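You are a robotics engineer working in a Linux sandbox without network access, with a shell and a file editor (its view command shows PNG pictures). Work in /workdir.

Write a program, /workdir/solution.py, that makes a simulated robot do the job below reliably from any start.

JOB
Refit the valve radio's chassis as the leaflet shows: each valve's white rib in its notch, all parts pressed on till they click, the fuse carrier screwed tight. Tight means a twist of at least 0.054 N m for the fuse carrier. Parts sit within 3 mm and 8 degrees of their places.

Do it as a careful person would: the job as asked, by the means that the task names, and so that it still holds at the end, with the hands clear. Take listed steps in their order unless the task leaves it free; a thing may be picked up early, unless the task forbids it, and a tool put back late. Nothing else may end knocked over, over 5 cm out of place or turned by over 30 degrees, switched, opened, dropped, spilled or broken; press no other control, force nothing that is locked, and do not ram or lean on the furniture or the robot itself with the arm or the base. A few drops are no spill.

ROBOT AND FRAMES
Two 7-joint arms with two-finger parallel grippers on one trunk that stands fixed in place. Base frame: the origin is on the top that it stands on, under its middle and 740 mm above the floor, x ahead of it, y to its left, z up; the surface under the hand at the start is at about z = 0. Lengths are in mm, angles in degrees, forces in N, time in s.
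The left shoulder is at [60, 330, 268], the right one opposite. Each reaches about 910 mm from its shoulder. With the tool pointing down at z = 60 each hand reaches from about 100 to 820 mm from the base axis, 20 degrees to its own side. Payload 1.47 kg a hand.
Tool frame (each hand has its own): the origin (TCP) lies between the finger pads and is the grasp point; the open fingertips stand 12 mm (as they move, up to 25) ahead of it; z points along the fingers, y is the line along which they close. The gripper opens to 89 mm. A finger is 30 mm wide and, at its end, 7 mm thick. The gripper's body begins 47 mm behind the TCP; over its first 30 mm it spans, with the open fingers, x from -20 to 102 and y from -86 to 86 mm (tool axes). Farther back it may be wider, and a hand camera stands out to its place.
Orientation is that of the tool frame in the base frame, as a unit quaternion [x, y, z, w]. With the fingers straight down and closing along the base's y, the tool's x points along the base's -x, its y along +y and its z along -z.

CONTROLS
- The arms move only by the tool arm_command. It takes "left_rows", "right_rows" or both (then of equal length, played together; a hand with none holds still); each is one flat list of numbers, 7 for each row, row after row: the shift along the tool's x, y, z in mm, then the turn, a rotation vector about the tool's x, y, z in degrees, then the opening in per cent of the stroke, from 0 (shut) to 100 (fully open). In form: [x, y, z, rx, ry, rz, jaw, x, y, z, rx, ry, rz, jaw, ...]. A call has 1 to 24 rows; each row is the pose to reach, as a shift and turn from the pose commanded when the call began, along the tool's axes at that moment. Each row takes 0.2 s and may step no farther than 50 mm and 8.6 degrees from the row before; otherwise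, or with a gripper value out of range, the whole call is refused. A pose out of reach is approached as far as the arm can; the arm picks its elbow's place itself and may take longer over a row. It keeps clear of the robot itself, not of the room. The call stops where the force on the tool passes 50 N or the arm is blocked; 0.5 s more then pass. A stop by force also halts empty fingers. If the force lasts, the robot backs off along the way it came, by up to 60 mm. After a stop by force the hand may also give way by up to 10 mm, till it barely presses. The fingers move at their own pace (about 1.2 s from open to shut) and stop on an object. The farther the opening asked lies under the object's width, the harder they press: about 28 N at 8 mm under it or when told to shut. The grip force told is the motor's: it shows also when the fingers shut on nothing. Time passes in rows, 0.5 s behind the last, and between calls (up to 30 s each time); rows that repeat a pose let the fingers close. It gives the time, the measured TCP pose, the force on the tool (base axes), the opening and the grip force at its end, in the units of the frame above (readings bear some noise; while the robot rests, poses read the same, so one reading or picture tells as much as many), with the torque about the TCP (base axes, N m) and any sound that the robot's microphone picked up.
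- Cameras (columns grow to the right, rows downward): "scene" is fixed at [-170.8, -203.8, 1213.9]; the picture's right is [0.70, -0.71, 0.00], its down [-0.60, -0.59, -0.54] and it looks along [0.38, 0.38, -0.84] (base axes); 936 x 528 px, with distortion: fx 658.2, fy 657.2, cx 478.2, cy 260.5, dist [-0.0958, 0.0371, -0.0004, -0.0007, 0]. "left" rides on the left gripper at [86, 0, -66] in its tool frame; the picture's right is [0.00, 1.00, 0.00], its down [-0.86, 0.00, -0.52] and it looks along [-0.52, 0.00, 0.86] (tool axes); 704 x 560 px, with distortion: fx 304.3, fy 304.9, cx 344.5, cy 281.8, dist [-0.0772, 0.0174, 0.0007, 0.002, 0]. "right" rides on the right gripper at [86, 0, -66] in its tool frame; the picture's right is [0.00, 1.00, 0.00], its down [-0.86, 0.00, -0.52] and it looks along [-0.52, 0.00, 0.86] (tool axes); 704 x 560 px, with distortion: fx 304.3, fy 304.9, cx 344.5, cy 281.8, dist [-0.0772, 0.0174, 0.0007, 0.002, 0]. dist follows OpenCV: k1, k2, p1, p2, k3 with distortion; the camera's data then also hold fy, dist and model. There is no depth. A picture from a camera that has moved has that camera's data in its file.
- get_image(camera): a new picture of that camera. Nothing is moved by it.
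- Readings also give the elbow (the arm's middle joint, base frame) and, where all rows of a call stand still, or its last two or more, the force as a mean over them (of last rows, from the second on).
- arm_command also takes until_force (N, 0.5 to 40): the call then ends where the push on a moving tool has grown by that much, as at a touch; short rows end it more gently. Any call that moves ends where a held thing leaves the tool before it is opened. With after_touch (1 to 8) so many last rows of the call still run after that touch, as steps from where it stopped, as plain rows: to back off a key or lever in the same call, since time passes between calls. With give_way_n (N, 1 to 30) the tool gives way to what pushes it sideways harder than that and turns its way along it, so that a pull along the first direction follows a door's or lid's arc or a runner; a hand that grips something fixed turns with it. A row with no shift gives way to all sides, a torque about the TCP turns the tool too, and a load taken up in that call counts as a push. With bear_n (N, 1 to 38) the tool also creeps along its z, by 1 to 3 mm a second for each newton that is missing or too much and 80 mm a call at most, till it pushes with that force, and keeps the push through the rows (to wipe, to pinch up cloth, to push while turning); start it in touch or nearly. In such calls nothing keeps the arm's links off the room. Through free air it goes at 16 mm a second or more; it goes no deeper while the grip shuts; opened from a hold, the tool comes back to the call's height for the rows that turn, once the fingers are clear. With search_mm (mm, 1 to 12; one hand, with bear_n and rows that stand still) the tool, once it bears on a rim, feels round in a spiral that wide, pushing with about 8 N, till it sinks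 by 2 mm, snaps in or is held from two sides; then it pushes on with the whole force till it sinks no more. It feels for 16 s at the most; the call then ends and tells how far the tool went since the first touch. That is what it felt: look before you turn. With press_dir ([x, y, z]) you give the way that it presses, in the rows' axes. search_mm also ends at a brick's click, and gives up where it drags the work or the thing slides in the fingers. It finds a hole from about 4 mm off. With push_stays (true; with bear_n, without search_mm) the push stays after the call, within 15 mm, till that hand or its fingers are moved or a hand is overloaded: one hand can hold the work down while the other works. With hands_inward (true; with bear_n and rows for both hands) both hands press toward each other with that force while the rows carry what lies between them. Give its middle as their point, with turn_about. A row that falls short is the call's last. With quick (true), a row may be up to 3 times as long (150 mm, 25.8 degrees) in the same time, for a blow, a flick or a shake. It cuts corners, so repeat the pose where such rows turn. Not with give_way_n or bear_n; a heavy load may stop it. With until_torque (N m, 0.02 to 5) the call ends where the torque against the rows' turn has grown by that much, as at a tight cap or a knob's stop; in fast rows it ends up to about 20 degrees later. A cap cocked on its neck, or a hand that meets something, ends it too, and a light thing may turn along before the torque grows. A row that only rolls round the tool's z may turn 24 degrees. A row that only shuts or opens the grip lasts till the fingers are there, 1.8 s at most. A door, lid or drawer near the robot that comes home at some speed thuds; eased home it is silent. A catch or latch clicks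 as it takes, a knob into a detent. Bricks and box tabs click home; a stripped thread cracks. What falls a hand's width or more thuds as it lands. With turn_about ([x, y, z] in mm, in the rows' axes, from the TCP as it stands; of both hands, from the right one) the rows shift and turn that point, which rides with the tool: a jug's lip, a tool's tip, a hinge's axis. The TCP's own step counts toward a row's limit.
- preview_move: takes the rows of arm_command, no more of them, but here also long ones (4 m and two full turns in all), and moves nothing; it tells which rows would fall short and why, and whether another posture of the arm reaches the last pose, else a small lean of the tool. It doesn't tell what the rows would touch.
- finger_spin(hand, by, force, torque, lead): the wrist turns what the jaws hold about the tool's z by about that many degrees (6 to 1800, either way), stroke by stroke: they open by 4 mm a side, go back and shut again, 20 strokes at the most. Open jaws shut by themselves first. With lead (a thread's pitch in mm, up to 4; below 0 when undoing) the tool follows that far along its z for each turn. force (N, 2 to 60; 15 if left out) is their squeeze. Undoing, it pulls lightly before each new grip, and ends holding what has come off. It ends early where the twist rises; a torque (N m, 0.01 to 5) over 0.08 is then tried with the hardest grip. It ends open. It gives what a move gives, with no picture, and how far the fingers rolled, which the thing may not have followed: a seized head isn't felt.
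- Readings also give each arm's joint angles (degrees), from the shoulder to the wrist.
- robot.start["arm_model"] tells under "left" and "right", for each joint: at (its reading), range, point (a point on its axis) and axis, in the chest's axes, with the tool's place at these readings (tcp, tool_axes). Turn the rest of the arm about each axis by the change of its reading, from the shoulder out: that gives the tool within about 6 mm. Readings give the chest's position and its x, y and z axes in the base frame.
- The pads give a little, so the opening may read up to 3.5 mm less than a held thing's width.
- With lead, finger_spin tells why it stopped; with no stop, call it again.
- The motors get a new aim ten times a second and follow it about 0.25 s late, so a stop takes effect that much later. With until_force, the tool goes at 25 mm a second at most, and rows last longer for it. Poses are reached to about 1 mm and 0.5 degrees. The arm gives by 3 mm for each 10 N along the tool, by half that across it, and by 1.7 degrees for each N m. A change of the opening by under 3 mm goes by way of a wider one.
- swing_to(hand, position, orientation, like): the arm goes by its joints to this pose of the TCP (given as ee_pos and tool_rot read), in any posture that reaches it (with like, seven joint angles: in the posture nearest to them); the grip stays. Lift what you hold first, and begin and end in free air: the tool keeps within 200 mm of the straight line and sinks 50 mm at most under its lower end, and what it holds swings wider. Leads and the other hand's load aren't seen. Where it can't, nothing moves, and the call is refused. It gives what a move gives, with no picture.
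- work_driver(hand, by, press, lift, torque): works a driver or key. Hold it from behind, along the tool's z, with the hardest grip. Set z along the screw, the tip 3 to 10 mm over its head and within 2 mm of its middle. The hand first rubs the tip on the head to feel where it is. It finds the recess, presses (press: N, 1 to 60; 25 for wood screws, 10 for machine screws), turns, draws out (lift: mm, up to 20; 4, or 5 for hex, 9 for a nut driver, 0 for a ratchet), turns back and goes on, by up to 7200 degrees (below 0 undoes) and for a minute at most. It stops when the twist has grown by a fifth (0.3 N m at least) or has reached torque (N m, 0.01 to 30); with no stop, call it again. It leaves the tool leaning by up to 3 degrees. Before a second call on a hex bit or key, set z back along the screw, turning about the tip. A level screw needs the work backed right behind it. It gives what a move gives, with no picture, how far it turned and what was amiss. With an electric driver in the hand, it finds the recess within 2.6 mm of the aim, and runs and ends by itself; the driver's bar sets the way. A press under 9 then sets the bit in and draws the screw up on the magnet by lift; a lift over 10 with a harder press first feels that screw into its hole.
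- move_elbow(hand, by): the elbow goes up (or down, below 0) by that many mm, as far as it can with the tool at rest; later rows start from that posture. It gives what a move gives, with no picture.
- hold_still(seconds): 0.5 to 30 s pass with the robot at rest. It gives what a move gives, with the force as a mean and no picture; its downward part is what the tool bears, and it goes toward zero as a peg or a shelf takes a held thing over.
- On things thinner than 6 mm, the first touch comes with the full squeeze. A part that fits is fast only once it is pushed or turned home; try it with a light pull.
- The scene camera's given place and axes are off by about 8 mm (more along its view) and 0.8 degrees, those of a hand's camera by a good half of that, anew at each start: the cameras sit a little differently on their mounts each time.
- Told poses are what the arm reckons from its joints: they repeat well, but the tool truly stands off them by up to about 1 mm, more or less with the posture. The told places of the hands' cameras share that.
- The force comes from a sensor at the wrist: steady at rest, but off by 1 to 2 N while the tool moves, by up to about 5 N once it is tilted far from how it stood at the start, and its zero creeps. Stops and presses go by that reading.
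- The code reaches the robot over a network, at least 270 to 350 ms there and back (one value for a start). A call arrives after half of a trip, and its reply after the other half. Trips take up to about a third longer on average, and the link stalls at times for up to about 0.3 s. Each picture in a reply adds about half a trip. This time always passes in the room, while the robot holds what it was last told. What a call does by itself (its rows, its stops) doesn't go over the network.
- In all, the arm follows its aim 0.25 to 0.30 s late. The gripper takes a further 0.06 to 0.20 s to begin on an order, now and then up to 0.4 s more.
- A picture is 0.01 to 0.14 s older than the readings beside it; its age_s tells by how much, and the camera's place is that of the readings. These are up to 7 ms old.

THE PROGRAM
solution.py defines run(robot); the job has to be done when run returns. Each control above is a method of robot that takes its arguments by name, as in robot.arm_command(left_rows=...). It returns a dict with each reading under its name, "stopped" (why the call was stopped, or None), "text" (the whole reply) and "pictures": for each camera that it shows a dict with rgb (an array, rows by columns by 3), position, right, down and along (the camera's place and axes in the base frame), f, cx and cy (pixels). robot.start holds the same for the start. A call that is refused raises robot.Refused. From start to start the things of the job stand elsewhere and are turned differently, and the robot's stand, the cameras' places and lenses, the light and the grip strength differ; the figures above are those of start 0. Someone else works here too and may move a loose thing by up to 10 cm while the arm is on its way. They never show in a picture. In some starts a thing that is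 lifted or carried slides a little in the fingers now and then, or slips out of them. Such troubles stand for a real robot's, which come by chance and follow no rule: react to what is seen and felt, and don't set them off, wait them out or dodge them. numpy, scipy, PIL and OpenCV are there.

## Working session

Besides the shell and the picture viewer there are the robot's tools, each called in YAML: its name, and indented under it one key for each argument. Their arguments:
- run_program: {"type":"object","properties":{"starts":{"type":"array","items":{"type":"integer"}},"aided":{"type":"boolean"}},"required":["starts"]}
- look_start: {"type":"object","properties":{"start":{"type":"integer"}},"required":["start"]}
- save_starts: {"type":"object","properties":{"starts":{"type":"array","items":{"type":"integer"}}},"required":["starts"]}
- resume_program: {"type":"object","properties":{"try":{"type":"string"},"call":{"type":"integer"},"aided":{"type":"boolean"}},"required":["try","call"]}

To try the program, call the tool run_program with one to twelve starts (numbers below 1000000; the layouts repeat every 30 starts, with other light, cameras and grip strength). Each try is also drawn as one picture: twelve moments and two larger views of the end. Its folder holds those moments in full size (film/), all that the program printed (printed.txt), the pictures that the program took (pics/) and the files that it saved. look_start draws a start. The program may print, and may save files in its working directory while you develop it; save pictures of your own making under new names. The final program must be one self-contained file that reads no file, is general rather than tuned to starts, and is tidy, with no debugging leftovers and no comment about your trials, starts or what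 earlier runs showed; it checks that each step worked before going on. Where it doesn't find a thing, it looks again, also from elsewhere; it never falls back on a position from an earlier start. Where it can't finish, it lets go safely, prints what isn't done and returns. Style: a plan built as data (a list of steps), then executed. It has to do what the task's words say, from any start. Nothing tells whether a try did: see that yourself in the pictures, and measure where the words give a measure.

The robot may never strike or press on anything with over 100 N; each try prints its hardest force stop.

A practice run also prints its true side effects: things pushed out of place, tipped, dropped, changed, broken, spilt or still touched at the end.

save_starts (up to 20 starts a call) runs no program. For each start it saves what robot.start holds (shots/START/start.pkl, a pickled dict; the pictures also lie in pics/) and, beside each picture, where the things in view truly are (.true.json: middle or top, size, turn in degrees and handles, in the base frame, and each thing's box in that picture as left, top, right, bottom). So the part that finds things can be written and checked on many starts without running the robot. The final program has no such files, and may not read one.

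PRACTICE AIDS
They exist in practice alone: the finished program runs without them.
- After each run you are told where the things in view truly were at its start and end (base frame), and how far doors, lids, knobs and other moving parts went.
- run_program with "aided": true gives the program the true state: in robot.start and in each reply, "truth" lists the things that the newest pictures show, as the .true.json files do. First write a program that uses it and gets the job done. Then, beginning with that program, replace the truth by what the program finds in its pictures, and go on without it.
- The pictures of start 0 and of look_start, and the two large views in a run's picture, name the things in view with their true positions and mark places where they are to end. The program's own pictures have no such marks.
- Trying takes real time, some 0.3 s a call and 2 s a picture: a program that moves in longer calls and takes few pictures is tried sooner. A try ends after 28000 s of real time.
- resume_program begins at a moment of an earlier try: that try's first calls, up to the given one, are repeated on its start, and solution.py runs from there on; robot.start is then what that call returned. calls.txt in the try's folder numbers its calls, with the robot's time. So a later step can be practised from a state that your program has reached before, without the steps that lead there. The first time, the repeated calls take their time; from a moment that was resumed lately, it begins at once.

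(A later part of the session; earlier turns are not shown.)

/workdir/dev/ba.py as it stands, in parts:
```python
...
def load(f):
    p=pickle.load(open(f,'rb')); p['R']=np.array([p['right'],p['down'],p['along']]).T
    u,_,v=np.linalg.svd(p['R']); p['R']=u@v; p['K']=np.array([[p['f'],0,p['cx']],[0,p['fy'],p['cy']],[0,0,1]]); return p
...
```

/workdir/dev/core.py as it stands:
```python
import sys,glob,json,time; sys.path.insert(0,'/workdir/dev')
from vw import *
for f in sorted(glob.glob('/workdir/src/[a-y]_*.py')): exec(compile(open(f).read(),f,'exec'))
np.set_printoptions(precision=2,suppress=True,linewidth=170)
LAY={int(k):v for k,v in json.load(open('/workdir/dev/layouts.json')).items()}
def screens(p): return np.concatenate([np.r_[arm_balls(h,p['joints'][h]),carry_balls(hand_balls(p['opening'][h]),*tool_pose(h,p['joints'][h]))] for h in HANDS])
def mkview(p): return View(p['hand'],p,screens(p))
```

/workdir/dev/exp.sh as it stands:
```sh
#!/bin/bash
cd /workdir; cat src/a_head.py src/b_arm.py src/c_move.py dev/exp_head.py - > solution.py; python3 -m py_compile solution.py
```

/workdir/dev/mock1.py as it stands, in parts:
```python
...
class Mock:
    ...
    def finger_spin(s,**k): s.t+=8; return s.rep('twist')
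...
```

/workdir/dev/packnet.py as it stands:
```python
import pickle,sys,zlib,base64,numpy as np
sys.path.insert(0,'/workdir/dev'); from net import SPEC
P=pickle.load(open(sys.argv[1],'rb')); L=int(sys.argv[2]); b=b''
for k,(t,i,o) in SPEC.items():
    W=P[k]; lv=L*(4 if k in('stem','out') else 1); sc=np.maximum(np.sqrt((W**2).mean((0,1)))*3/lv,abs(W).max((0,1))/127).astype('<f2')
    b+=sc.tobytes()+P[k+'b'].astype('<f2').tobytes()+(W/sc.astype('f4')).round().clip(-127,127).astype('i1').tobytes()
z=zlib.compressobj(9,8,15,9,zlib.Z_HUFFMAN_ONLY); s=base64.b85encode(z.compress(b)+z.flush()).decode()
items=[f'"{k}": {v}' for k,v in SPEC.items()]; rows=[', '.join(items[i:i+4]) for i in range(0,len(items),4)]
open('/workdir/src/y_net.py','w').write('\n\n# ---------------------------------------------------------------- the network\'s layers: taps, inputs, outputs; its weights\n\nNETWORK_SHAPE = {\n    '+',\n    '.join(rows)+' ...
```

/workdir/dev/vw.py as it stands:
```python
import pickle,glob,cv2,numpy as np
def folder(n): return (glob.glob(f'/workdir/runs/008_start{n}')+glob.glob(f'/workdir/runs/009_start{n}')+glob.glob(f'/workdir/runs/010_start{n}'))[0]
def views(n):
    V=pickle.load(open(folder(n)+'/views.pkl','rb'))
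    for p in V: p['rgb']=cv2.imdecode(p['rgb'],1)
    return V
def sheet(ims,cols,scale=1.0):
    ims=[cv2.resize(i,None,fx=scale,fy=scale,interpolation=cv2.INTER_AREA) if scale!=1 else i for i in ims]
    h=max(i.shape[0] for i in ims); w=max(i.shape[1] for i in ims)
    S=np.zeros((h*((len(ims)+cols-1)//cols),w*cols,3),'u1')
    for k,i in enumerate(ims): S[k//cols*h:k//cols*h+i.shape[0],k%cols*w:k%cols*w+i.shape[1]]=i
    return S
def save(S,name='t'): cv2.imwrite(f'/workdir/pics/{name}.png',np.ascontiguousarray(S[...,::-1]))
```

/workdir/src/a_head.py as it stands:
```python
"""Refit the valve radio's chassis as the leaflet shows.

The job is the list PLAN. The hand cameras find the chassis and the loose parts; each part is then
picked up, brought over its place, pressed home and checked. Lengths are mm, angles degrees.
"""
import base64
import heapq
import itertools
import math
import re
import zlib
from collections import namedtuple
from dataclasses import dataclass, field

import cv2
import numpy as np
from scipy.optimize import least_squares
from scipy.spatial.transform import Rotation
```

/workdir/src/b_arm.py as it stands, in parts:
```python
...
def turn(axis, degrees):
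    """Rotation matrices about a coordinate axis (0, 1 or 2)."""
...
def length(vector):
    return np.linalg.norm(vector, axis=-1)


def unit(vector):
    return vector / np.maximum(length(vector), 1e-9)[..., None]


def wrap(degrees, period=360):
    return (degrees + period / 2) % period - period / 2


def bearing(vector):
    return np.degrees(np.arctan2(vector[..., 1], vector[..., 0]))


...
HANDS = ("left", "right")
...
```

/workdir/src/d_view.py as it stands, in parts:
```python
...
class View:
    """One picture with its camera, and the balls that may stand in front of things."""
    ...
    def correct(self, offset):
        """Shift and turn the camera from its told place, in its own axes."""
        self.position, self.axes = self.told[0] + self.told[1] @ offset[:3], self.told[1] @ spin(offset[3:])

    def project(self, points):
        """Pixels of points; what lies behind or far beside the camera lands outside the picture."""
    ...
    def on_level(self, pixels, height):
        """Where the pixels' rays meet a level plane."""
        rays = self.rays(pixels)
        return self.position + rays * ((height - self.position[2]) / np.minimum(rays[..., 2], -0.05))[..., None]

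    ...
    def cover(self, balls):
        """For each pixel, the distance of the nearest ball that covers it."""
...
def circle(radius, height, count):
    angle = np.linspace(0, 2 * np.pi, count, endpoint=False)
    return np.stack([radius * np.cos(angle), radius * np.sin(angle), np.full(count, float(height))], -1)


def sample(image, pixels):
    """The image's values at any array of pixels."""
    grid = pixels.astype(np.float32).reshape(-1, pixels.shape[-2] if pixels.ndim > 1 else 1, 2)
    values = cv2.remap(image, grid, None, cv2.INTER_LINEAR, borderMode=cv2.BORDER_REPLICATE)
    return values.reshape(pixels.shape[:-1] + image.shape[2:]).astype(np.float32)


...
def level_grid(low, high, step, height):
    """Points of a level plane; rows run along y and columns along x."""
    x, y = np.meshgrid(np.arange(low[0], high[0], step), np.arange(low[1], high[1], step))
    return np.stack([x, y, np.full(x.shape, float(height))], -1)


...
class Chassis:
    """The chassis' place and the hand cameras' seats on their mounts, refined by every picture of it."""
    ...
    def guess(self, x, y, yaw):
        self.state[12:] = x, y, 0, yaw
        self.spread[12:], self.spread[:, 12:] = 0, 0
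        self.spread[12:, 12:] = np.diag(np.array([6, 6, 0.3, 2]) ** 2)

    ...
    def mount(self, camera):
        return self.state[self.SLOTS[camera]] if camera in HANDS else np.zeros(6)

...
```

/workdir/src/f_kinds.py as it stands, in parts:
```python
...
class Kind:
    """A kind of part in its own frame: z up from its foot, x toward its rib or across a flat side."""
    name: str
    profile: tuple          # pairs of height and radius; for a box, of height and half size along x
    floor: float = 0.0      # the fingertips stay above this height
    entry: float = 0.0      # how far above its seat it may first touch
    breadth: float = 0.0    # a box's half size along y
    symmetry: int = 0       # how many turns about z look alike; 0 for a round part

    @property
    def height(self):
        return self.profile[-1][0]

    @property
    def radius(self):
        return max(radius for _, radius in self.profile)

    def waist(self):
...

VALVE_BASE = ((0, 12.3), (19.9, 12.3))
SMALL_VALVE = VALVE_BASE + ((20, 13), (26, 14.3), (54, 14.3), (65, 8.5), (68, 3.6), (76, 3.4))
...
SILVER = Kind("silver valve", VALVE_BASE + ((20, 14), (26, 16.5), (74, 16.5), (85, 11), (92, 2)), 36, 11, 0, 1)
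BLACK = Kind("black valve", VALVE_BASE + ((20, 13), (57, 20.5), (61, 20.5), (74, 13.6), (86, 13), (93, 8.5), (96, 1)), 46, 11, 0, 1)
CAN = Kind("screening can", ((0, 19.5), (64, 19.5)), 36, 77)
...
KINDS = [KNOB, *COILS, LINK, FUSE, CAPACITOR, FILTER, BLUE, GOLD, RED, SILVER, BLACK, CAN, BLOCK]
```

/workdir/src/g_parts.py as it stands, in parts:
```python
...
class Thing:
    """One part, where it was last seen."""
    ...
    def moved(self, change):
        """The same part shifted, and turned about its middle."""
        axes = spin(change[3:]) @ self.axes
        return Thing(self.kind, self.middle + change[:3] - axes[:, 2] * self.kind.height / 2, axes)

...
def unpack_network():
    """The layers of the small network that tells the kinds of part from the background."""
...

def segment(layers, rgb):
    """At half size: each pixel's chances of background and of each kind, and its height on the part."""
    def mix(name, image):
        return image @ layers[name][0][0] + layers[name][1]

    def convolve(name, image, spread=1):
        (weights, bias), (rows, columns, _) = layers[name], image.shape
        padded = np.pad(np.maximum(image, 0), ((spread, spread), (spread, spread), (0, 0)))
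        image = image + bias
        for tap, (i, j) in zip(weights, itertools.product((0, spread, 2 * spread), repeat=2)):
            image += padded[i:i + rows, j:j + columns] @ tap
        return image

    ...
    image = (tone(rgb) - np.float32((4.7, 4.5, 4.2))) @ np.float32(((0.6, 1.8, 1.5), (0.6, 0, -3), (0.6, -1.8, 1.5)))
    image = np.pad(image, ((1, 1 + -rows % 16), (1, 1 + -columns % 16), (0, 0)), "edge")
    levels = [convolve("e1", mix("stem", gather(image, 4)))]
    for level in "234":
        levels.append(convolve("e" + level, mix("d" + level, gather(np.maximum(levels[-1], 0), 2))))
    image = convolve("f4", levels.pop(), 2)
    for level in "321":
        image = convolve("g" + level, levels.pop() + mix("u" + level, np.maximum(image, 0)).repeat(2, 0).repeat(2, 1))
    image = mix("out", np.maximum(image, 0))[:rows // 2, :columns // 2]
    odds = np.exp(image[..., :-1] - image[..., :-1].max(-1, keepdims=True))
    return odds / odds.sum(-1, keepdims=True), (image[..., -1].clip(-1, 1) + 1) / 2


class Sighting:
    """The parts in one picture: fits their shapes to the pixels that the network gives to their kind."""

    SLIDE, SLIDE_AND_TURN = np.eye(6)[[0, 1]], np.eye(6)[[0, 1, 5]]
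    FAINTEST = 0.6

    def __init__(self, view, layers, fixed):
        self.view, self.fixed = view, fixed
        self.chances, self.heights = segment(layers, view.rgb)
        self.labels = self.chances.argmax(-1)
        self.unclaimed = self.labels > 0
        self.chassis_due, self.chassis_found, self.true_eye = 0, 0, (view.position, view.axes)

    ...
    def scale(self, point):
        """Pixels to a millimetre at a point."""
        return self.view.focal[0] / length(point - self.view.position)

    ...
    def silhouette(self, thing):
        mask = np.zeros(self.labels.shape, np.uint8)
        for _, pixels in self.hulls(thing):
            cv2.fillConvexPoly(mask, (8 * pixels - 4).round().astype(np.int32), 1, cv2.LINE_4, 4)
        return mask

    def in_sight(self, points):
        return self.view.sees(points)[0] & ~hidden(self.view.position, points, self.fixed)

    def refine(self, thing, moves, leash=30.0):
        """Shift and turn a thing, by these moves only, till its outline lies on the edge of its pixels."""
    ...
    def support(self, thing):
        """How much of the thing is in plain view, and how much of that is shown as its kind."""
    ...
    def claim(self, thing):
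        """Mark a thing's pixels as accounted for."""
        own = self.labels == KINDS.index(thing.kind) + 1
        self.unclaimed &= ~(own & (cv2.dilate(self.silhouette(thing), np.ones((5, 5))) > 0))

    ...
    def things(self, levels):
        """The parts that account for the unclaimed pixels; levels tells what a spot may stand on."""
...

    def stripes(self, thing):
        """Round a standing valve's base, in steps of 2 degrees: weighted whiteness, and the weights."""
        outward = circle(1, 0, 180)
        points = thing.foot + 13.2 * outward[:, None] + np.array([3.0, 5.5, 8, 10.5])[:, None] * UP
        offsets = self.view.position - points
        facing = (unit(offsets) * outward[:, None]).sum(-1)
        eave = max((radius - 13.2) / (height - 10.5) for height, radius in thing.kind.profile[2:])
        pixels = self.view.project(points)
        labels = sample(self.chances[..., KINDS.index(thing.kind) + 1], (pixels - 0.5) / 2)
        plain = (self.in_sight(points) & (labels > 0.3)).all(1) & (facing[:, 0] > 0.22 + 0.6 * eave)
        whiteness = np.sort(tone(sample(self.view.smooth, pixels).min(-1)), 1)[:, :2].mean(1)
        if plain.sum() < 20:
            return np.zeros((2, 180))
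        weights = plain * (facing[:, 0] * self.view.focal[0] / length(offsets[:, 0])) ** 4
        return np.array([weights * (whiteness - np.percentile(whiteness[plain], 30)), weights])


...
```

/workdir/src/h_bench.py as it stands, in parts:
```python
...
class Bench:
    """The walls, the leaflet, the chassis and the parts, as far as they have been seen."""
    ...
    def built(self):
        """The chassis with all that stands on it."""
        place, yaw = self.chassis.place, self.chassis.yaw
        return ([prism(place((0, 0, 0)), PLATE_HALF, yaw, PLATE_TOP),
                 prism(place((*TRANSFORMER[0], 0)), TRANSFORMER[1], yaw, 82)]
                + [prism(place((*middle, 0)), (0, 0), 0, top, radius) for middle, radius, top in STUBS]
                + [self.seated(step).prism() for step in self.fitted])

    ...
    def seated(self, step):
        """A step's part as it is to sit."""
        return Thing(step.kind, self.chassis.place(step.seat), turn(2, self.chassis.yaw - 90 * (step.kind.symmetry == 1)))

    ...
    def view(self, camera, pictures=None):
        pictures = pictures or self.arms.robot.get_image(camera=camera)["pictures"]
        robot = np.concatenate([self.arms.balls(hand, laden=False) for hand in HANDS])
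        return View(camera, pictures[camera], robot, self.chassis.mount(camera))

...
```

```bash
cd /workdir; python3 - <<'EOF'
import sys; sys.path.insert(0,'dev')
from core import *
import pickle
for run in ('012_start93','012_start95','012_start99','011_start8'):
    f=open(f'runs/{run}/rec.pkl','rb'); R=[]
    try:
        while 1: R.append(pickle.load(f))
    except EOFError: pass
    n=int(run.split('start')[1])
    for h in HANDS:
        o=np.array([np.array(r['pic']['position'])-r['tcp'][0]-r['tcp'][1]@(86.4,0,-66.3) for r in R if r['hand']==h])
        j=json.load(open(f'runs/{run}/pics/000_{h}.json')); s=pickle.load(open(f'shots/{n%30}/start.pkl','rb'))
        print(run,h,len(o),np.median(o,0),o.std(0),'start',np.array(j['position'])-s[h+'_ee_pos']-Rotation.from_quat(s[h+'_tool_rot']).as_matrix()@(86.4,0,-66.3))
print(j)
EOF
dev/exp.sh <<'EOF'
def run(robot):
    for k in range(2):
        r = robot.finger_spin(hand='left', by=360, force=25, torque=0.09, lead=1.0); print(r['time'], r['left_ee_pos'], r['left_opening'], [l for l in r['text'].split('\n') if not re.match('time|left_|right_|chest', l)])
EOF
```

```text
012_start93 left 133 [ 0.39 -1.6  -0.75] [0.52 0.51 0.31] start [ 64.6   46.83 -39.2 ]
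012_start93 right 32 [-0.62  0.43  0.22] [0.21 0.25 0.31] start [-226.27  144.43   94.57]
012_start95 left 225 [ 1.6   0.33 -0.45] [0.23 0.24 0.23] start [-49.3 -64.6  25.9]
012_start95 right 14 [-0.3  -0.66  0.37] [0.37 0.26 0.23] start [ -6.3  -14.27   0.4 ]
012_start99 left 117 [ 0.92 -2.01 -0.58] [0.22 0.22 0.22] start [ 67.3   24.07 -82.6 ]
012_start99 right 44 [-0.88  0.37  0.34] [0.24 0.35 0.19] start [28.93 67.63 -9.43]
011_start8 left 177 [-1.53 -0.92 -0.48] [0.25 0.26 0.27] start [-1.7  -0.69 -0.7 ]
011_start8 right 76 [0.28 0.7  0.25] [0.23 0.29 0.28] start [0.3 0.9 0.2]
{'position': [326.6, -208.8, 351.4], 'right': [0.0011, 1.0, -0.0002], 'down': [0.8548, -0.0008, 0.5191], 'along': [0.5191, -0.0007, -0.8548], 'f': 304.3, 'cx': 344.5, 'cy': 281.8, 'fy': 304.9, 'dist': [-0.0772, 0.0174, 0.0007, 0.002, 0], 'model': 'radial', 'age_s': 0.112}
```

resume_program:
  try: "012_start93"
  call: 238

```text
start 93: the program ran to its end; ended at 537 s after 2 calls; force stops 0; side effects: none; picture: runs/020_start93/film.png
truly, at the start (base frame, mm): radio chassis middle [209.0, 23.0, 48.0], turned -89.0 degrees; red valve middle [442.0, 110.0, 38.0], turned -70.0 degrees; screening can middle [382.0, 16.0, 32.0], turned 89.0 degrees; screening can middle [515.0, -232.0, 32.0], turned 35.0 degrees; blue valve middle [250.0, 368.0, 38.0], turned -23.0 degrees; screening can middle [253.0, -214.0, 32.0], turned -76.0 degrees; square filter can middle [325.0, -208.0, 26.0], turned -123.0 degrees; square filter can middle [407.0, -176.0, 26.0], turned 147.0 degrees; black valve middle [364.0, 249.0, 48.0], turned -89.0 degrees; silver valve middle [389.0, 172.0, 46.0], turned -134.0 degrees; orange capacitor middle [458.0, -45.0, 29.0], turned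 -177.0 degrees; orange capacitor middle [346.0, -275.0, 29.0], turned -86.0 degrees; fuse carrier middle [175.0, 285.0, 14.0], turned -65.0 degrees; white voltage link middle [364.0, -41.0, 12.0], turned 137.0 degrees; green wave coil middle [264.0, 257.0, 18.0], turned 159.0 degrees; yellow wave coil middle [323.0, 317.0, 18.0], turned 9.0 degrees
truly, at the end (base frame, mm): radio chassis middle [209.0, 23.0, 48.0], turned -89.0 degrees; red valve middle [442.0, 110.0, 38.0], turned -70.0 degrees; screening can middle [382.0, 16.0, 32.0], turned 89.0 degrees; screening can middle [515.0, -232.0, 32.0], turned 35.0 degrees; blue valve middle [250.0, 368.0, 38.0], turned -23.0 degrees; screening can middle [253.0, -214.0, 32.0], turned -76.0 degrees; square filter can middle [325.0, -208.0, 26.0], turned -123.0 degrees; square filter can middle [407.0, -176.0, 26.0], turned 147.0 degrees; black valve middle [364.0, 249.0, 48.0], turned -89.0 degrees; silver valve middle [389.0, 172.0, 46.0], turned -134.0 degrees; orange capacitor middle [458.0, -45.0, 29.0], turned -177.0 degrees; orange capacitor middle [346.0, -275.0, 29.0], turned -86.0 degrees; fuse carrier middle [289.0, -121.0, 97.0], turned 98.0 degrees; white voltage link middle [364.0, -41.0, 12.0], turned 137.0 degrees; green wave coil middle [143.0, 169.0, 63.0], turned 101.0 degrees; yellow wave coil middle [145.0, 124.0, 63.0], turned 13.0 degrees
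523.9 [287.9, -121.8, 124.0] 28.4 ['head pan, tilt: [7.6, 66.3]', 'fingers rolled: 128.0', 'strokes: 3', 'stopped: the twist at the wrist rose to the torque asked for']
536.5 [288.0, -121.6, 123.9] 28.4 ['head pan, tilt: [7.6, 66.3]', 'fingers rolled: 2.0', 'strokes: 2', 'stopped: the twist at the wrist rose to the torque asked for']
```

```bash
cd /workdir; tail -n 2 /tmp/train4.log; cat > dev/t31.py <<'EOF'
import sys; sys.path.insert(0,'dev')
from core import *
import pickle
def recs(run):
    f=open(f'/workdir/runs/{run}/rec.pkl','rb'); R=[]
    try:
        while 1: R.append(pickle.load(f))
    except EOFError: return R
for run in ('012_start93','012_start95','012_start99','012_start91','012_start96','012_start100'):
    R=recs(run); L={int(m[1]):m[2] for m in re.finditer(r'^\s+(\d+) (swing|arm_c)',open(f'runs/{run}/log.txt').read(),re.M)}
    h='left'; R=[r for r in R if r['hand']==h]
    o=np.array([np.array(r['pic']['position'])-r['tcp'][0]-r['tcp'][1]@(86.4,0,-66.3) for r in R]); sw=np.array([L.get(r['call']-1)=='swing' for r in R])
    P=np.array([np.r_[r['tcp'][0]/100,r['tcp'][1][:2,0],1] for r in R]); c=np.linalg.lstsq(P,o,rcond=None)[0]; e=o-P@c
    print(run,'swing',e[sw].mean(0),e[sw].std(0),'move',e[~sw].mean(0),e[~sw].std(0),'coef',c[:5].T.ravel())
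EOF
python3 dev/t31.py
```

```text
39750 6383 loss 0.1752 h 0.096 miss 0.135 fp 0.098 rib miss 0.538 fp 0.403
40000 6423 loss 0.1757 h 0.095 miss 0.134 fp 0.091 rib miss 0.539 fp 0.386
012_start93 swing [0.1  0.06 0.05] [0.36 0.36 0.41] move [-0.03 -0.02 -0.01] [0.2  0.21 0.26] coef [ 0.   -0.03  0.15  0.63 -0.01 -0.01 -0.01 -0.02 -0.01  0.68 -0.02  0.    0.01 -0.08 -0.01]
012_start95 swing [0.03 0.02 0.02] [0.34 0.35 0.25] move [-0.01 -0.01 -0.01] [0.18 0.19 0.22] coef [ 0.01 -0.    0.07  0.03  0.01 -0.02  0.01 -0.01  0.01  0.05  0.   -0.01 -0.   -0.    0.  ]
012_start99 swing [ 0.1  -0.02  0.03] [0.31 0.27 0.25] move [-0.03  0.01 -0.01] [0.17 0.19 0.2 ] coef [-0.01  0.    0.09  0.05  0.03 -0.02  0.02 -0.03 -0.    0.02  0.01  0.01 -0.03 -0.05 -0.02]
012_start91 swing [-0.06  0.03  0.12] [0.34 0.38 0.27] move [ 0.02 -0.01 -0.03] [0.19 0.22 0.24] coef [-0.04 -0.01  0.05  0.68 -0.06  0.02  0.01 -0.02 -0.06  0.8   0.04 -0.   -0.03 -0.01  0.02]
012_start96 swing [ 0.04 -0.05  0.03] [0.24 0.21 0.23] move [-0.01  0.01 -0.01] [0.19 0.2  0.21] coef [-0.01 -0.01  0.05  0.03 -0.06 -0.04  0.01 -0.03 -0.04 -0.02 -0.03 -0.01 -0.   -0.01 -0.04]
012_start100 swing [ 0.02 -0.03  0.01] [0.29 0.33 0.29] move [-0.01  0.01 -0.  ] [0.2  0.17 0.18] coef [ 0.01 -0.01  0.07  0.03 -0.04 -0.01 -0.01 -0.03 -0.01  0.05  0.   -0.01 -0.01 -0.    0.02]
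```

```bash
cd /workdir; python3 dev/packnet.py dev/w4.pkl 12; cp -r src src_old; python3 - <<'EOF'
import re
s=open('src/g_parts.py').read()
a=s.index('def segment(layers, rgb):'); b=s.index('    def mix(name, image):')
s=s[:a]+'''def run_network(layers, rgb):
    """At half size, for each pixel: log odds of background and of each kind, height on the part, log odds of a rib."""
'''+s[b:]
a=s.index('    image = mix("out"'); b=s.index('class Sighting:')
s=s[:a]+'''    return mix("out", np.maximum(image, 0))[:rows // 2, :columns // 2]


def segment(layers, view, expected):
    """Chances of the kinds, heights on the parts and chances of a rib; what is near is judged in a halved picture."""
    outputs = run_network(layers, view.rgb)
    size = outputs.shape[1::-1]
    pixels = level_grid((0, 0), view.size, 16, 0)[..., :2] + 8
    ground = cv2.resize(length(view.on_level(pixels, 10) - view.position), size)
    near = (view.focal[0] / np.minimum(ground, view.cover(expected)[::2, ::2]) - 1.6).clip(0, 0.6) / 0.6
    if near.any():
        coarse = cv2.resize(run_network(layers, cv2.resize(view.rgb, size, interpolation=cv2.INTER_AREA)), size)
        outputs = outputs + near[..., None].astype(np.float32) * (coarse - outputs)
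    odds = np.exp(outputs[..., :-2] - outputs[..., :-2].max(-1, keepdims=True))
    return (odds / odds.sum(-1, keepdims=True), (outputs[..., -2].clip(-1, 1) + 1) / 2,
            (np.tanh(outputs[..., -1] / 2) + 1) / 2)


'''+s[b:]
s=s.replace('''    def __init__(self, view, layers, fixed):
        self.view, self.fixed = view, fixed
        self.chances, self.heights = segment(layers, view.rgb)''','''    def __init__(self, view, layers, fixed, expected):
        self.view, self.fixed = view, fixed
        balls = np.concatenate([np.zeros((0, 4))] + [thing.balls() for thing in expected])
        self.chances, self.heights, self.ribs = segment(layers, view, balls)''')
open('src/g_parts.py','w').write(s)
EOF
sed -n 1,200p dev/lab3.py | head -n 70; cat dev/t23.py | head -n 30
```

```text
56504
from lab2 import *
XY=np.eye(3)[:2]
SUNK={CAPACITOR:11.5,FUSE:10.5,LINK:7.5,**{k:9.5 for k in (BLUE,GOLD,RED,SILVER,BLACK)}}
def shift(w,T,fixed,off,R=2.5):
    """line the loose things up with the picture"""
    got=[]
    for u in T:
        if u[3] not in('loose','other'): continue
        u[1]=u[1]+off*(u[0] not in (KNOB,BLOCK) or u[3]=='other'); th=Thing(*u[:3])
        if 304/length(th.middle-w.position)>.95 and w.sees(th.middle[None])[0][0] and u[0] is not BLOCK:
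            a=align(w,th,fixed,XY,R)
            if a and a[2]>.1 and abs(a[0]).max()<R-.1: u[1]=u[1]+np.r_[a[0],0]; got.append(a[0])
    return got
def survey_data(n):
    D=[]; C=Chassis(); C.state=CAL[n]['state']; fixed=MAST+[prism(C.place((0,0,0)),PLATE_HALF,C.yaw,45)]; W=list(zip(cviews(n),views(n))); got=[]
    for w,p in W: got+=shift(w,[[*u,'loose'] for u in static_things(n) if u[0] not in (KNOB,BLOCK)],fixed,np.zeros(3),4)
    off=np.r_[np.median(got,0),0] if len(got)>5 else np.zeros(3)
    for w,p in W:
        T=[[*u,'loose'] for u in static_things(n)]; shift(w,T,fixed,off)
        lab,cen=render(w,[u[:3] for u in T],CAL[n]['state'][12:],ROOM[str(n)]['leaf'],np.r_[label_balls(p),MASTB],(*p['tcp'],p['opening'][p['hand']]),[(C.place((*m,0)),r,t) for m,r,t in STUBS]); D.append(pack(w,lab,cen,n))
    print(n,off,len(got),flush=True); pickle.dump(D,open(f'/workdir/data/s{n}.pkl','wb'))
def run_data(run,show=None):
    n=int(run.split('start')[1]); R=records(run); got={h:[] for h in HANDS}; D=[]; ims=[]
    for r in R:
        if r['phase']=='pick' and not r['held'] and r['eye'][0][2]<240:
            T,C,odd=scene(r,n); u=min(T,key=lambda u:length(u[1]-r['tcp'][0]))
            if u[0] is not KNOB: got[r['hand']]+=shift(rview(r),[u],MAST,np.zeros(3),5)
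    offs={h:np.r_[np.median(got[h],0),0] if len(got[h])>3 else np.zeros(3) for h in HANDS}; last=None; prev=None
    for r in R:
        T,C,odd=scene(r,n); w=rview(r,r['found']>0); fixed=MAST+[prism(C.place((0,0,0)),PLATE_HALF,C.yaw,45)]; op=r['opening'][r['hand']]
        if odd: continue
        (p0,A0),(p1,A1)=r['told_eye'],(w.position,w.axes); Rm=A1@A0.T; fix=lambda p:p1+Rm@(p-p0); tp,tA=fix(r['tcp'][0]),Rm@r['tcp'][1]
        shift(w,T,fixed,offs[r['hand']]); balls=label_balls(r); own=length(balls[:,:3]-r['tcp'][0])<200; balls[own,:3]=p1+(balls[own,:3]-p0)@Rm.T
        covered=[u[1] for u in T if u[3]=='fitted']; stubs=[(C.place((*m,0)),rr,t) for m,rr,t in STUBS]; stubs=[s for s in stubs if not any(length((s[0]-f)[:2])<4 for f in covered)]
        def draw():
            th=[(*u[:3],(lambda P,z,s=SUNK[u[0]]:z<s) if u[3]=='fitted' and u[0] in SUNK else None) for u in T]
            wt=[6 if u[3]=='held' or length((u[1]-tp)[:2])<30 else .5 if u[3]=='fitted' else 1 for u in T]
            return render(w,th,r['state'][12:],r['leaflet'],np.r_[balls,MASTB],(tp,tA,op),stubs,wt)
        for i,u in enumerate(T):
            if u[3]=='held':
                if any(u[0] is k for k in (KNOB,*COILS)) and length(u[1]-r['held'][1])<1e-6: pass
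                else: u[1]=u[1]+offs[r['hand']]
                f=fix(u[1]); f=f-tA[:,1]*((f-tp)@tA[:,1]); u[1]=f; lab,_=draw(); inst=render.inst.copy(); grown=cv2.dilate(((inst==i)&(lab[...,2]>0)).astype('u1'),np.ones((3,3)))
                def mask(P,N):
                    px=w.project(P); c,rw=px.round().clip(0,w.size-1).astype(int).T; y=abs((P-tp)@tA[:,1]); z=(P-tp)@tA[:,2]
                    return (grown[rw,c]>0)&((y<op/2-1.5)|(z>fingertip(op)+3))
                B=turn(2,bearing(tA[:,1])-90).T[:2]*np.array([[1],[.4]]); a=align(w,Thing(*u[:3]),fixed,B,3,mask)
                if a and a[2]>.07 and abs(a[0]).max()<2.9: u[1]=u[1]+a[0]@B
        lab,cen=draw(); d=pack(w,lab,cen,n); near=[length((u[1]-tp)[:2])<30 for u in T]
        d['w']=.6 if r['phase']=='survey' else 1.; d['up']=True; D.append(d)
        if show and r['call'] in show: ims.append(overlay(w.rgb,lab)[110:500,150:540])
    print(run,len(R),len(D),offs,flush=True)
    if show: return ims
    pickle.dump(D,open(f'/workdir/data/r{run}.pkl','wb'))
if __name__=='__main__':
    for a in sys.argv[1:]: survey_data(int(a)) if a.isdigit() else run_data(a)
from lab2 import *
def recs(run):
    f=open(f'/workdir/runs/{run}/rec.pkl','rb'); R=[]
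    while True:
        try: R.append(pickle.load(f))
        except (EOFError,pickle.UnpicklingError): break
    return R
def near(r,k,p):
    c=[t for t in r['truth'] if 'chassis' not in t['name'] and kind_of(t['name']) is k and length(np.array(t['centre'])-p)<12 and t['tilt']<3]
    return np.array(c[0]['centre'],float) if c else None
if __name__=='__main__':
  for run in RUNS:
    R=recs(run); D={'pick':[],'fit':[],'vis':[],'seat':[]}
    for i,r in enumerate(R):
        if r['hand']!='left': continue
        Y=turn(2,bearing(r['tcp'][1][:,1])-90)
        if r['held'] and r['phase'] in D:
            k=KINDS[r['held'][0]]; mid=r['held'][1]+r['held'][2][:,2]*k.height/2; a=near(r,k,mid)
            if a is not None: D[r['phase']].append((Y[:2,1],(a-mid)@Y[:,1]))
        if not r['held'] and r['phase']=='pick' and r['eye'][0][2]>185:
            for ki,f,A,tr,db,seen in r['loose']:
                k=KINDS[ki]; a=near(r,k,f+UP*k.height/2)
                if seen and a is not None and length((f-r['tcp'][0])[:2])<10 and A[2,2]>.9: D['vis'].append((Y[:2,:2],(a-f)[:2]))
        if not r['held'] and r['phase']=='fit':
            C=Chassis(); C.state=r['state']; k=KINDS[r['fitted'][-1][0]]; s=C.place(r['fitted'][-1][1]); a=near(r,k,s+UP*k.height/2)
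            if a is not None: D['seat'].append((a-s)[:2])
    s=run+' '
    for key in('pick','fit'):
        if len(D[key])>4: A=np.array([d[0] for d in D[key]]); b=np.array([d[1] for d in D[key]]); x=np.linalg.lstsq(A,b,rcond=None)[0]; s+=f' kin@{key} {x.round(1)} rms {np.std(A@x-b):.2f}'
    if len(D['vis'])>4:
```

```bash
cd /workdir; python3 - <<'EOF'
s=open('src/g_parts.py').read()
a=s.index('    def stripes(self, thing):')
s=s[:a]+'''    def stripes(self, thing, axes):
        """Round a valve's base, in steps of 2 degrees from these axes' x: the weighted chance of its rib, and the weights."""
        outward = circle(1, 0, 180) @ axes.T
        points = thing.foot + RIB_RADIUS * outward[:, None] + np.outer((3.5, 6.5, 9.5, 12.5), axes[:, 2])
        offsets = self.view.position - points
        facing = (unit(offsets) * outward[:, None]).sum(-1)[:, 0]
        eave = max((radius - RIB_RADIUS) / (height - 10.5) for height, radius in thing.kind.profile[2:])
        cells = (self.view.project(points) - 0.5) / 2
        own = sample(self.chances[..., KINDS.index(thing.kind) + 1], cells)
        plain = (self.in_sight(points) & (own > 0.3)).all(1) & (facing > 0.22 + 0.6 * eave)
        weights = plain * (facing * self.view.focal[0] / length(offsets[:, 0])) ** 4
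        return np.array([weights * sample(self.ribs, cells).mean(1), weights])

    def in_hand(self, thing, position, axes):
        """A held part as the picture shows it: it may have slid along its axis or tipped between the pads."""
        lead = (self.chances[..., KINDS.index(thing.kind) + 1] - self.chances[..., 0]) * (self.view.robot_depth[::2, ::2] > 300)
        slid = max((thing.moved(np.r_[-depth * thing.axes[:, 2], 0, 0, 0]) for depth in range(-6, 28, 2)),
                   key=lambda each: lead[self.silhouette(each) > 0].sum())
        across = np.cross(axes[:, 1], thing.axes[:, 2])
        lever = thing.axes[:, 2] * ((slid.middle - position) @ thing.axes[:, 2] - 5)
        moves = [np.r_[3 * thing.axes[:, 2], 0, 0, 0], np.r_[0.5 * across, 0, 0, 0], np.r_[0.2 * axes[:, 1], 0, 0, 0]]
        moves += [np.r_[np.cross(np.radians(tip), lever), tip] for tip in (thing.kind.wobble * across, thing.kind.wobble * axes[:, 1])]
        return self.refine(slid, np.array(moves), leash=1.0)


def rib_bearing(stripes):
    """Where the white rib points, or None where it has not been seen."""
    chance = stripes[0] / (stripes[1] + 0.01)
    peak = np.convolve(np.tile(chance, 3), np.ones(7), "same")[180:360].argmax()
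    near = np.arange(peak - 9, peak + 10)
    if chance[peak] < 0.3 or stripes[1, near[3:-3] % 180].min() < 0.02:
        return None
    return 2 * np.average(near, weights=np.maximum(chance[near % 180] - 0.3 * chance[peak], 0))
'''
open('src/g_parts.py','w').write(s)
s=open('src/f_kinds.py').read()
s=s.replace('''    symmetry: int = 0       # how many turns about z look alike; 0 for a round part
''','''    symmetry: int = 0       # how many turns about z look alike; 0 for a round part
    wobble: float = 1.0     # by how many degrees it is apt to tip between the pads
''').replace('VALVE_BASE = ','RIB_RADIUS = 13.9\nVALVE_BASE = ').replace('46, 11, 0, 1)','46, 11, 0, 1, 2.5)')
open('src/f_kinds.py','w').write(s)
EOF
cat > dev/replay.py <<'EOF'
import sys; sys.path.insert(0,'/workdir/dev')
from core import *
import pickle
def recs(run):
    f=open(f'/workdir/runs/{run}/rec.pkl','rb'); R=[]
    try:
        while 1: R.append(pickle.load(f))
    except (EOFError,pickle.UnpicklingError): return R
def picture(run,r):
    for d in (0,-1,-2,-3,1):
        f=f'/workdir/runs/{run}/pics/{r["call"]+d:03d}_{r["hand"]}'
        if os.path.exists(f+'.json') and length(np.subtract(json.load(open(f+'.json'))['position'],r['pic']['position']))<.01: return cv2.imread(f+'.png')[...,::-1].copy()
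import os
LAYERS=unpack_network()
def tnear(r,k,p,lim=15):
    c=[t for t in r['truth'] if k.name.endswith(t['name'].replace(' wave','')) and length(np.array(t['centre'])-p)<lim]
    return c[0] if c else None
def replay(run,want):
    R=recs(run); C=Chassis(); C.guess(*R[0]['state'][[12,13,15]]); B=Bench.__new__(Bench); B.chassis=C; B.leaflet=R[0]['leaflet']; B.edges=np.array([900,1200])
    for r in R:
        rgb=picture(run,r)
        if rgb is None: continue
        B.fitted=[Step(KINDS[k],s,None) for k,s in r['fitted']]; pic={**r['pic'],'rgb':rgb,'position':r['tcp'][0]+r['tcp'][1]@(86.4,0,-66.3)}
        v=View(r['hand'],pic,screens(r),C.mount(r['hand'])); C.fit(v,B.built()); v.correct(C.mount(r['hand']))
        if want(r):
            loose=[Thing(KINDS[k],f,A) for k,f,A,*_ in r['loose']]; held=Thing(KINDS[r['held'][0]],*r['held'][1:]) if r['held'] else None
            yield r,B,Sighting(v,LAYERS,B.screens(),loose+[B.seated(s) for s in B.fitted]+[held]*bool(held)),loose,held
EOF
cat > dev/t32.py <<'EOF'
from replay import *
out=[]
for run in sys.argv[2:]:
    for r,B,S,loose,held in replay(run,lambda r:r['phase'] in('pick','fit')):
        p,A=r['tcp']; Y=turn(2,bearing(A[:,1])-90); d=dict(run=run,call=r['call'],phase=r['phase'],held=bool(held),pitch=np.degrees(np.arccos(min(1,-A[2,2]))))
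        if held:
            t=tnear(r,held.kind,held.middle,30)
            if not t: continue
            f=S.in_hand(held,p,A); d.update(k=held.kind.name,e0=(t['centre']-held.middle)@Y,e=(t['centre']-f.middle)@Y,tilt=t['tilt'],ax=f.axes[:,2]@Y,doubt=f.doubt,sup=S.support(f))
            if held.kind.symmetry==1 and held.standing:
                st=S.stripes(f,f.axes); b=rib_bearing(st); d.update(rib=None if b is None else wrap(t['yaw']-90-b-bearing(f.axes[:,0])),face=wrap(t['yaw']-90-bearing(A[:,0])))
        elif r['phase']=='pick' and loose:
            k=min(loose,key=lambda u:length(np.cross(u.middle-p,A[:,2]+(0,0,-.001)) if -A[2,2]>.99 else (u.middle-p)[:2])); t=tnear(r,k.kind,k.middle)
            if not t or not k.standing: continue
            for s in B.fitted: S.claim(B.seated(s))
            F=[u for u in S.things(B.levels) if u.kind is k.kind and length(u.middle-k.middle)<15]; d.update(k=k.kind.name,h=p[2],e=(t['centre']-F[0].middle)@Y if F else None)
            if F:
                f=F[0]; d.update(doubt=f.doubt,scale=S.scale(f.middle))
                if k.kind.symmetry==1: b=rib_bearing(S.stripes(f,np.eye(3))); d.update(rib=None if b is None else wrap(t['yaw']-90-b),face=wrap(t['yaw']-90-bearing(A[:,0])))
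                elif k.kind.breadth: d.update(yaw=wrap(t['yaw']-bearing(f.axes[:,0]),360/k.kind.symmetry))
        elif r['phase']=='fit':
            u=B.seated(B.fitted[-1]); d.update(k=u.kind.name,sup=S.support(u))
        out.append(d)
pickle.dump(out,open(sys.argv[1],'wb'))
EOF
cd dev; export OMP_NUM_THREADS=1 OPENBLAS_NUM_THREADS=1; (time python3 t32.py /tmp/e1.pkl 012_start96 012_start95 012_start93 012_start99) 2>&1 | tail -n 8 & python3 t32.py /tmp/e2.pkl 012_start101 012_start92 012_start100 012_start91; wait
```

```text
real	0m0.858s
user	0m0.627s
sys	0m0.075s
```

```bash
cd /workdir; ls runs/012_start96/pics | wc -l; ls runs/012_start96/pics | head -n 14 | tr '\n' ' '; grep -n -A14 "def records" dev/lab2.py; grep -n -A6 "def rview" dev/lab2.py
```

```text
322
000_left.json 000_left.png 000_right.json 000_right.png 000_scene.json 000_scene.png 004_left.json 004_left.png 008_right.json 008_right.png 010_right.json 010_right.png 014_left.json 014_left.png 
```

```bash
cd /workdir; ls -la src dev; wc -l src/*.py; cat dev/build.sh
```

```text
dev:
total 61500
drwxr-xr-x  2 agent agent     4096 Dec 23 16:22 .
drwxr-xr-x 11 agent agent     4096 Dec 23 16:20 ..
-rw-r--r--  1 agent agent     5069 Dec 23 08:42 ba.py
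-rw-r--r--  1 agent agent 47346565 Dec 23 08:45 ba8.pkl
-rwxr-xr-x  1 agent agent      204 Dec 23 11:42 build.sh
-rw-r--r--  1 agent agent   129880 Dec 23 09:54 cal.pkl
-rw-r--r--  1 agent agent      524 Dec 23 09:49 core.py
-rw-r--r--  1 agent agent     1243 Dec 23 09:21 drift.py
-rw-r--r--  1 agent agent      568 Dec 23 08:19 e1.py
-rw-r--r--  1 agent agent     1111 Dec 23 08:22 e2.py
-rw-r--r--  1 agent agent     1259 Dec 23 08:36 e3.py
-rw-r--r--  1 agent agent     6206 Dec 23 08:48 e4.py
-rwxr-xr-x  1 agent agent      137 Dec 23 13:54 exp.sh
-rw-r--r--  1 agent agent     1213 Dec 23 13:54 exp_head.py
-rw-r--r--  1 agent agent     2618 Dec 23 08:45 fitc.py
-rw-r--r--  1 agent agent     1407 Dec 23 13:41 fits.py
-rw-r--r--  1 agent agent     5514 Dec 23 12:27 harness.py
-rw-r--r--  1 agent agent     2825 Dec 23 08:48 kin.py
-rw-r--r--  1 agent agent     1034 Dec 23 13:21 lab0.py
-rw-r--r--  1 agent agent     3563 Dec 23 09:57 lab1.py
-rw-r--r--  1 agent agent     2764 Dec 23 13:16 lab2.py
-rw-r--r--  1 agent agent     4143 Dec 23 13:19 lab3.py
-rw-r--r--  1 agent agent     5822 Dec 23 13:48 labels.py
-rw-r--r--  1 agent agent      842 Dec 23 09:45 lay.py
-rw-r--r--  1 agent agent    58199 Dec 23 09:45 layouts.json
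-rw-r--r--  1 agent agent      809 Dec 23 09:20 leaf.json
-rw-r--r--  1 agent agent 13867452 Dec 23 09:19 leaf.pkl
-rw-r--r--  1 agent agent     1428 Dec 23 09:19 leaf.py
-rw-r--r--  1 agent agent     2695 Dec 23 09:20 leaf2.py
-rw-r--r--  1 agent agent     1836 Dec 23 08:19 lib0.py
-rw-r--r--  1 agent agent     1123 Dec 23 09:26 mock0.py
-rw-r--r--  1 agent agent     2534 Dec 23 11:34 mock1.py
-rw-r--r--  1 agent agent     8169 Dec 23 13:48 net.py
-rw-r--r--  1 agent agent      954 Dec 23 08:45 orth.py
-rw-r--r--  1 agent agent     1431 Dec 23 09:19 ov.py
-rw-r--r--  1 agent agent      977 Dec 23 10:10 packnet.py
-rw-r--r--  1 agent agent    74594 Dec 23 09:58 parts.json
-rw-r--r--  1 agent agent     1680 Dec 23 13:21 rec.py
-rw-r--r--  1 agent agent     1542 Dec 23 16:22 replay.py
-rw-r--r--  1 agent agent     2747 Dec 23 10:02 room.json
-rw-r--r--  1 agent agent     3004 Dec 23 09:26 s1.py
-rw-r--r--  1 agent agent      913 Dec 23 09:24 t1.py
-rw-r--r--  1 agent agent     1990 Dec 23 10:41 t10.py
-rw-r--r--  1 agent agent     1242 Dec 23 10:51 t11.py
-rw-r--r--  1 agent agent      794 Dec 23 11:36 t12.py
-rw-r--r--  1 agent agent     1363 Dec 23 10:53 t13.py
-rw-r--r--  1 agent agent      780 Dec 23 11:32 t14.py
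-rw-r--r--  1 agent agent      938 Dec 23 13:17 t15.py
-rw-r--r--  1 agent agent      973 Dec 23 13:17 t16.py
-rw-r--r--  1 agent agent      353 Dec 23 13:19 t17.py
-rw-r--r--  1 agent agent      421 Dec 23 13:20 t18.py
-rw-r--r--  1 agent agent      637 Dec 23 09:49 t2.py
-rw-r--r--  1 agent agent      553 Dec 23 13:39 t20.py
-rw-r--r--  1 agent agent      233 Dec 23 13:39 t21.py
-rw-r--r--  1 agent agent     1498 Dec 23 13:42 t22.py
-rw-r--r--  1 agent agent     1948 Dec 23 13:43 t23.py
-rw-r--r--  1 agent agent     1660 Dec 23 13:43 t24.py
-rw-r--r--  1 agent agent     1472 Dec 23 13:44 t25.py
-rw-r--r--  1 agent agent      494 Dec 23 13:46 t26.py
-rw-r--r--  1 agent agent      669 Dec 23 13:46 t27.py
-rw-r--r--  1 agent agent     1016 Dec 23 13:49 t28.py
-rw-r--r--  1 agent agent      746 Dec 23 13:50 t29.py
-rw-r--r--  1 agent agent     1999 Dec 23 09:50 t3.py
-rw-r--r--  1 agent agent     1004 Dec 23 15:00 t30.py
-rw-r--r--  1 agent agent      873 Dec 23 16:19 t31.py
-rw-r--r--  1 agent agent     1817 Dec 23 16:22 t32.py
-rw-r--r--  1 agent agent      702 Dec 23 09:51 t4.py
-rw-r--r--  1 agent agent     1610 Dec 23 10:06 t5.py
-rw-r--r--  1 agent agent     1022 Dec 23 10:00 t6.py
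-rw-r--r--  1 agent agent      977 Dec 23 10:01 t7.py
-rw-r--r--  1 agent agent      787 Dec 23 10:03 t8.py
-rw-r--r--  1 agent agent      606 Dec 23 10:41 t9.py
-rw-r--r--  1 agent agent      787 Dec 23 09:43 vw.py
-rw-r--r--  1 agent agent   258047 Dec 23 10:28 w1.pkl
-rw-r--r--  1 agent agent   258047 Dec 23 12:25 w2.pkl
-rw-r--r--  1 agent agent   331612 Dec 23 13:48 w3.pkl
-rw-r--r--  1 agent agent   331612 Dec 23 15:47 w4.pkl
-rw-r--r--  1 agent agent      842 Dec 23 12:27 x_data.py

src:
total 188
drwxr-xr-x  2 agent agent  4096 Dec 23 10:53 .
drwxr-xr-x 11 agent agent  4096 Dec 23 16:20 ..
-rw-r--r--  1 agent agent   526 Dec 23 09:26 a_head.py
-rw-r--r--  1 agent agent  9387 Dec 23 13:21 b_arm.py
-rw-r--r--  1 agent agent 10728 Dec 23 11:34 c_move.py
-rw-r--r--  1 agent agent 14167 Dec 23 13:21 d_view.py
-rw-r--r--  1 agent agent  2653 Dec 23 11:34 e_room.py
-rw-r--r--  1 agent agent  2969 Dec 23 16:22 f_kinds.py
-rw-r--r--  1 agent agent 17878 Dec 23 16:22 g_parts.py
-rw-r--r--  1 agent agent  8662 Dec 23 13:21 h_bench.py
-rw-r--r--  1 agent agent 11097 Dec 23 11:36 i_plan.py
-rw-r--r--  1 agent agent  6700 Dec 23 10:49 j_scout.py
-rw-r--r--  1 agent agent  9967 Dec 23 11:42 k_job.py
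-rw-r--r--  1 agent agent  1405 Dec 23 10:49 x_plan.py
-rw-r--r--  1 agent agent 57462 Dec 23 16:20 y_net.py
    19 src/a_head.py
   197 src/b_arm.py
   210 src/c_move.py
   271 src/d_view.py
    45 src/e_room.py
    56 src/f_kinds.py
   327 src/g_parts.py
   167 src/h_bench.py
   191 src/i_plan.py
   137 src/j_scout.py
   209 src/k_job.py
    38 src/x_plan.py
   482 src/y_net.py
  2349 total
#!/bin/bash
# build.sh [dev extra.py]
cd /workdir; cat src/[a-y]_*.py > solution.py
if [ "$1" = dev ]; then cat dev/harness.py $2 >> solution.py; fi
python3 -m py_compile solution.py && wc -c solution.py
```

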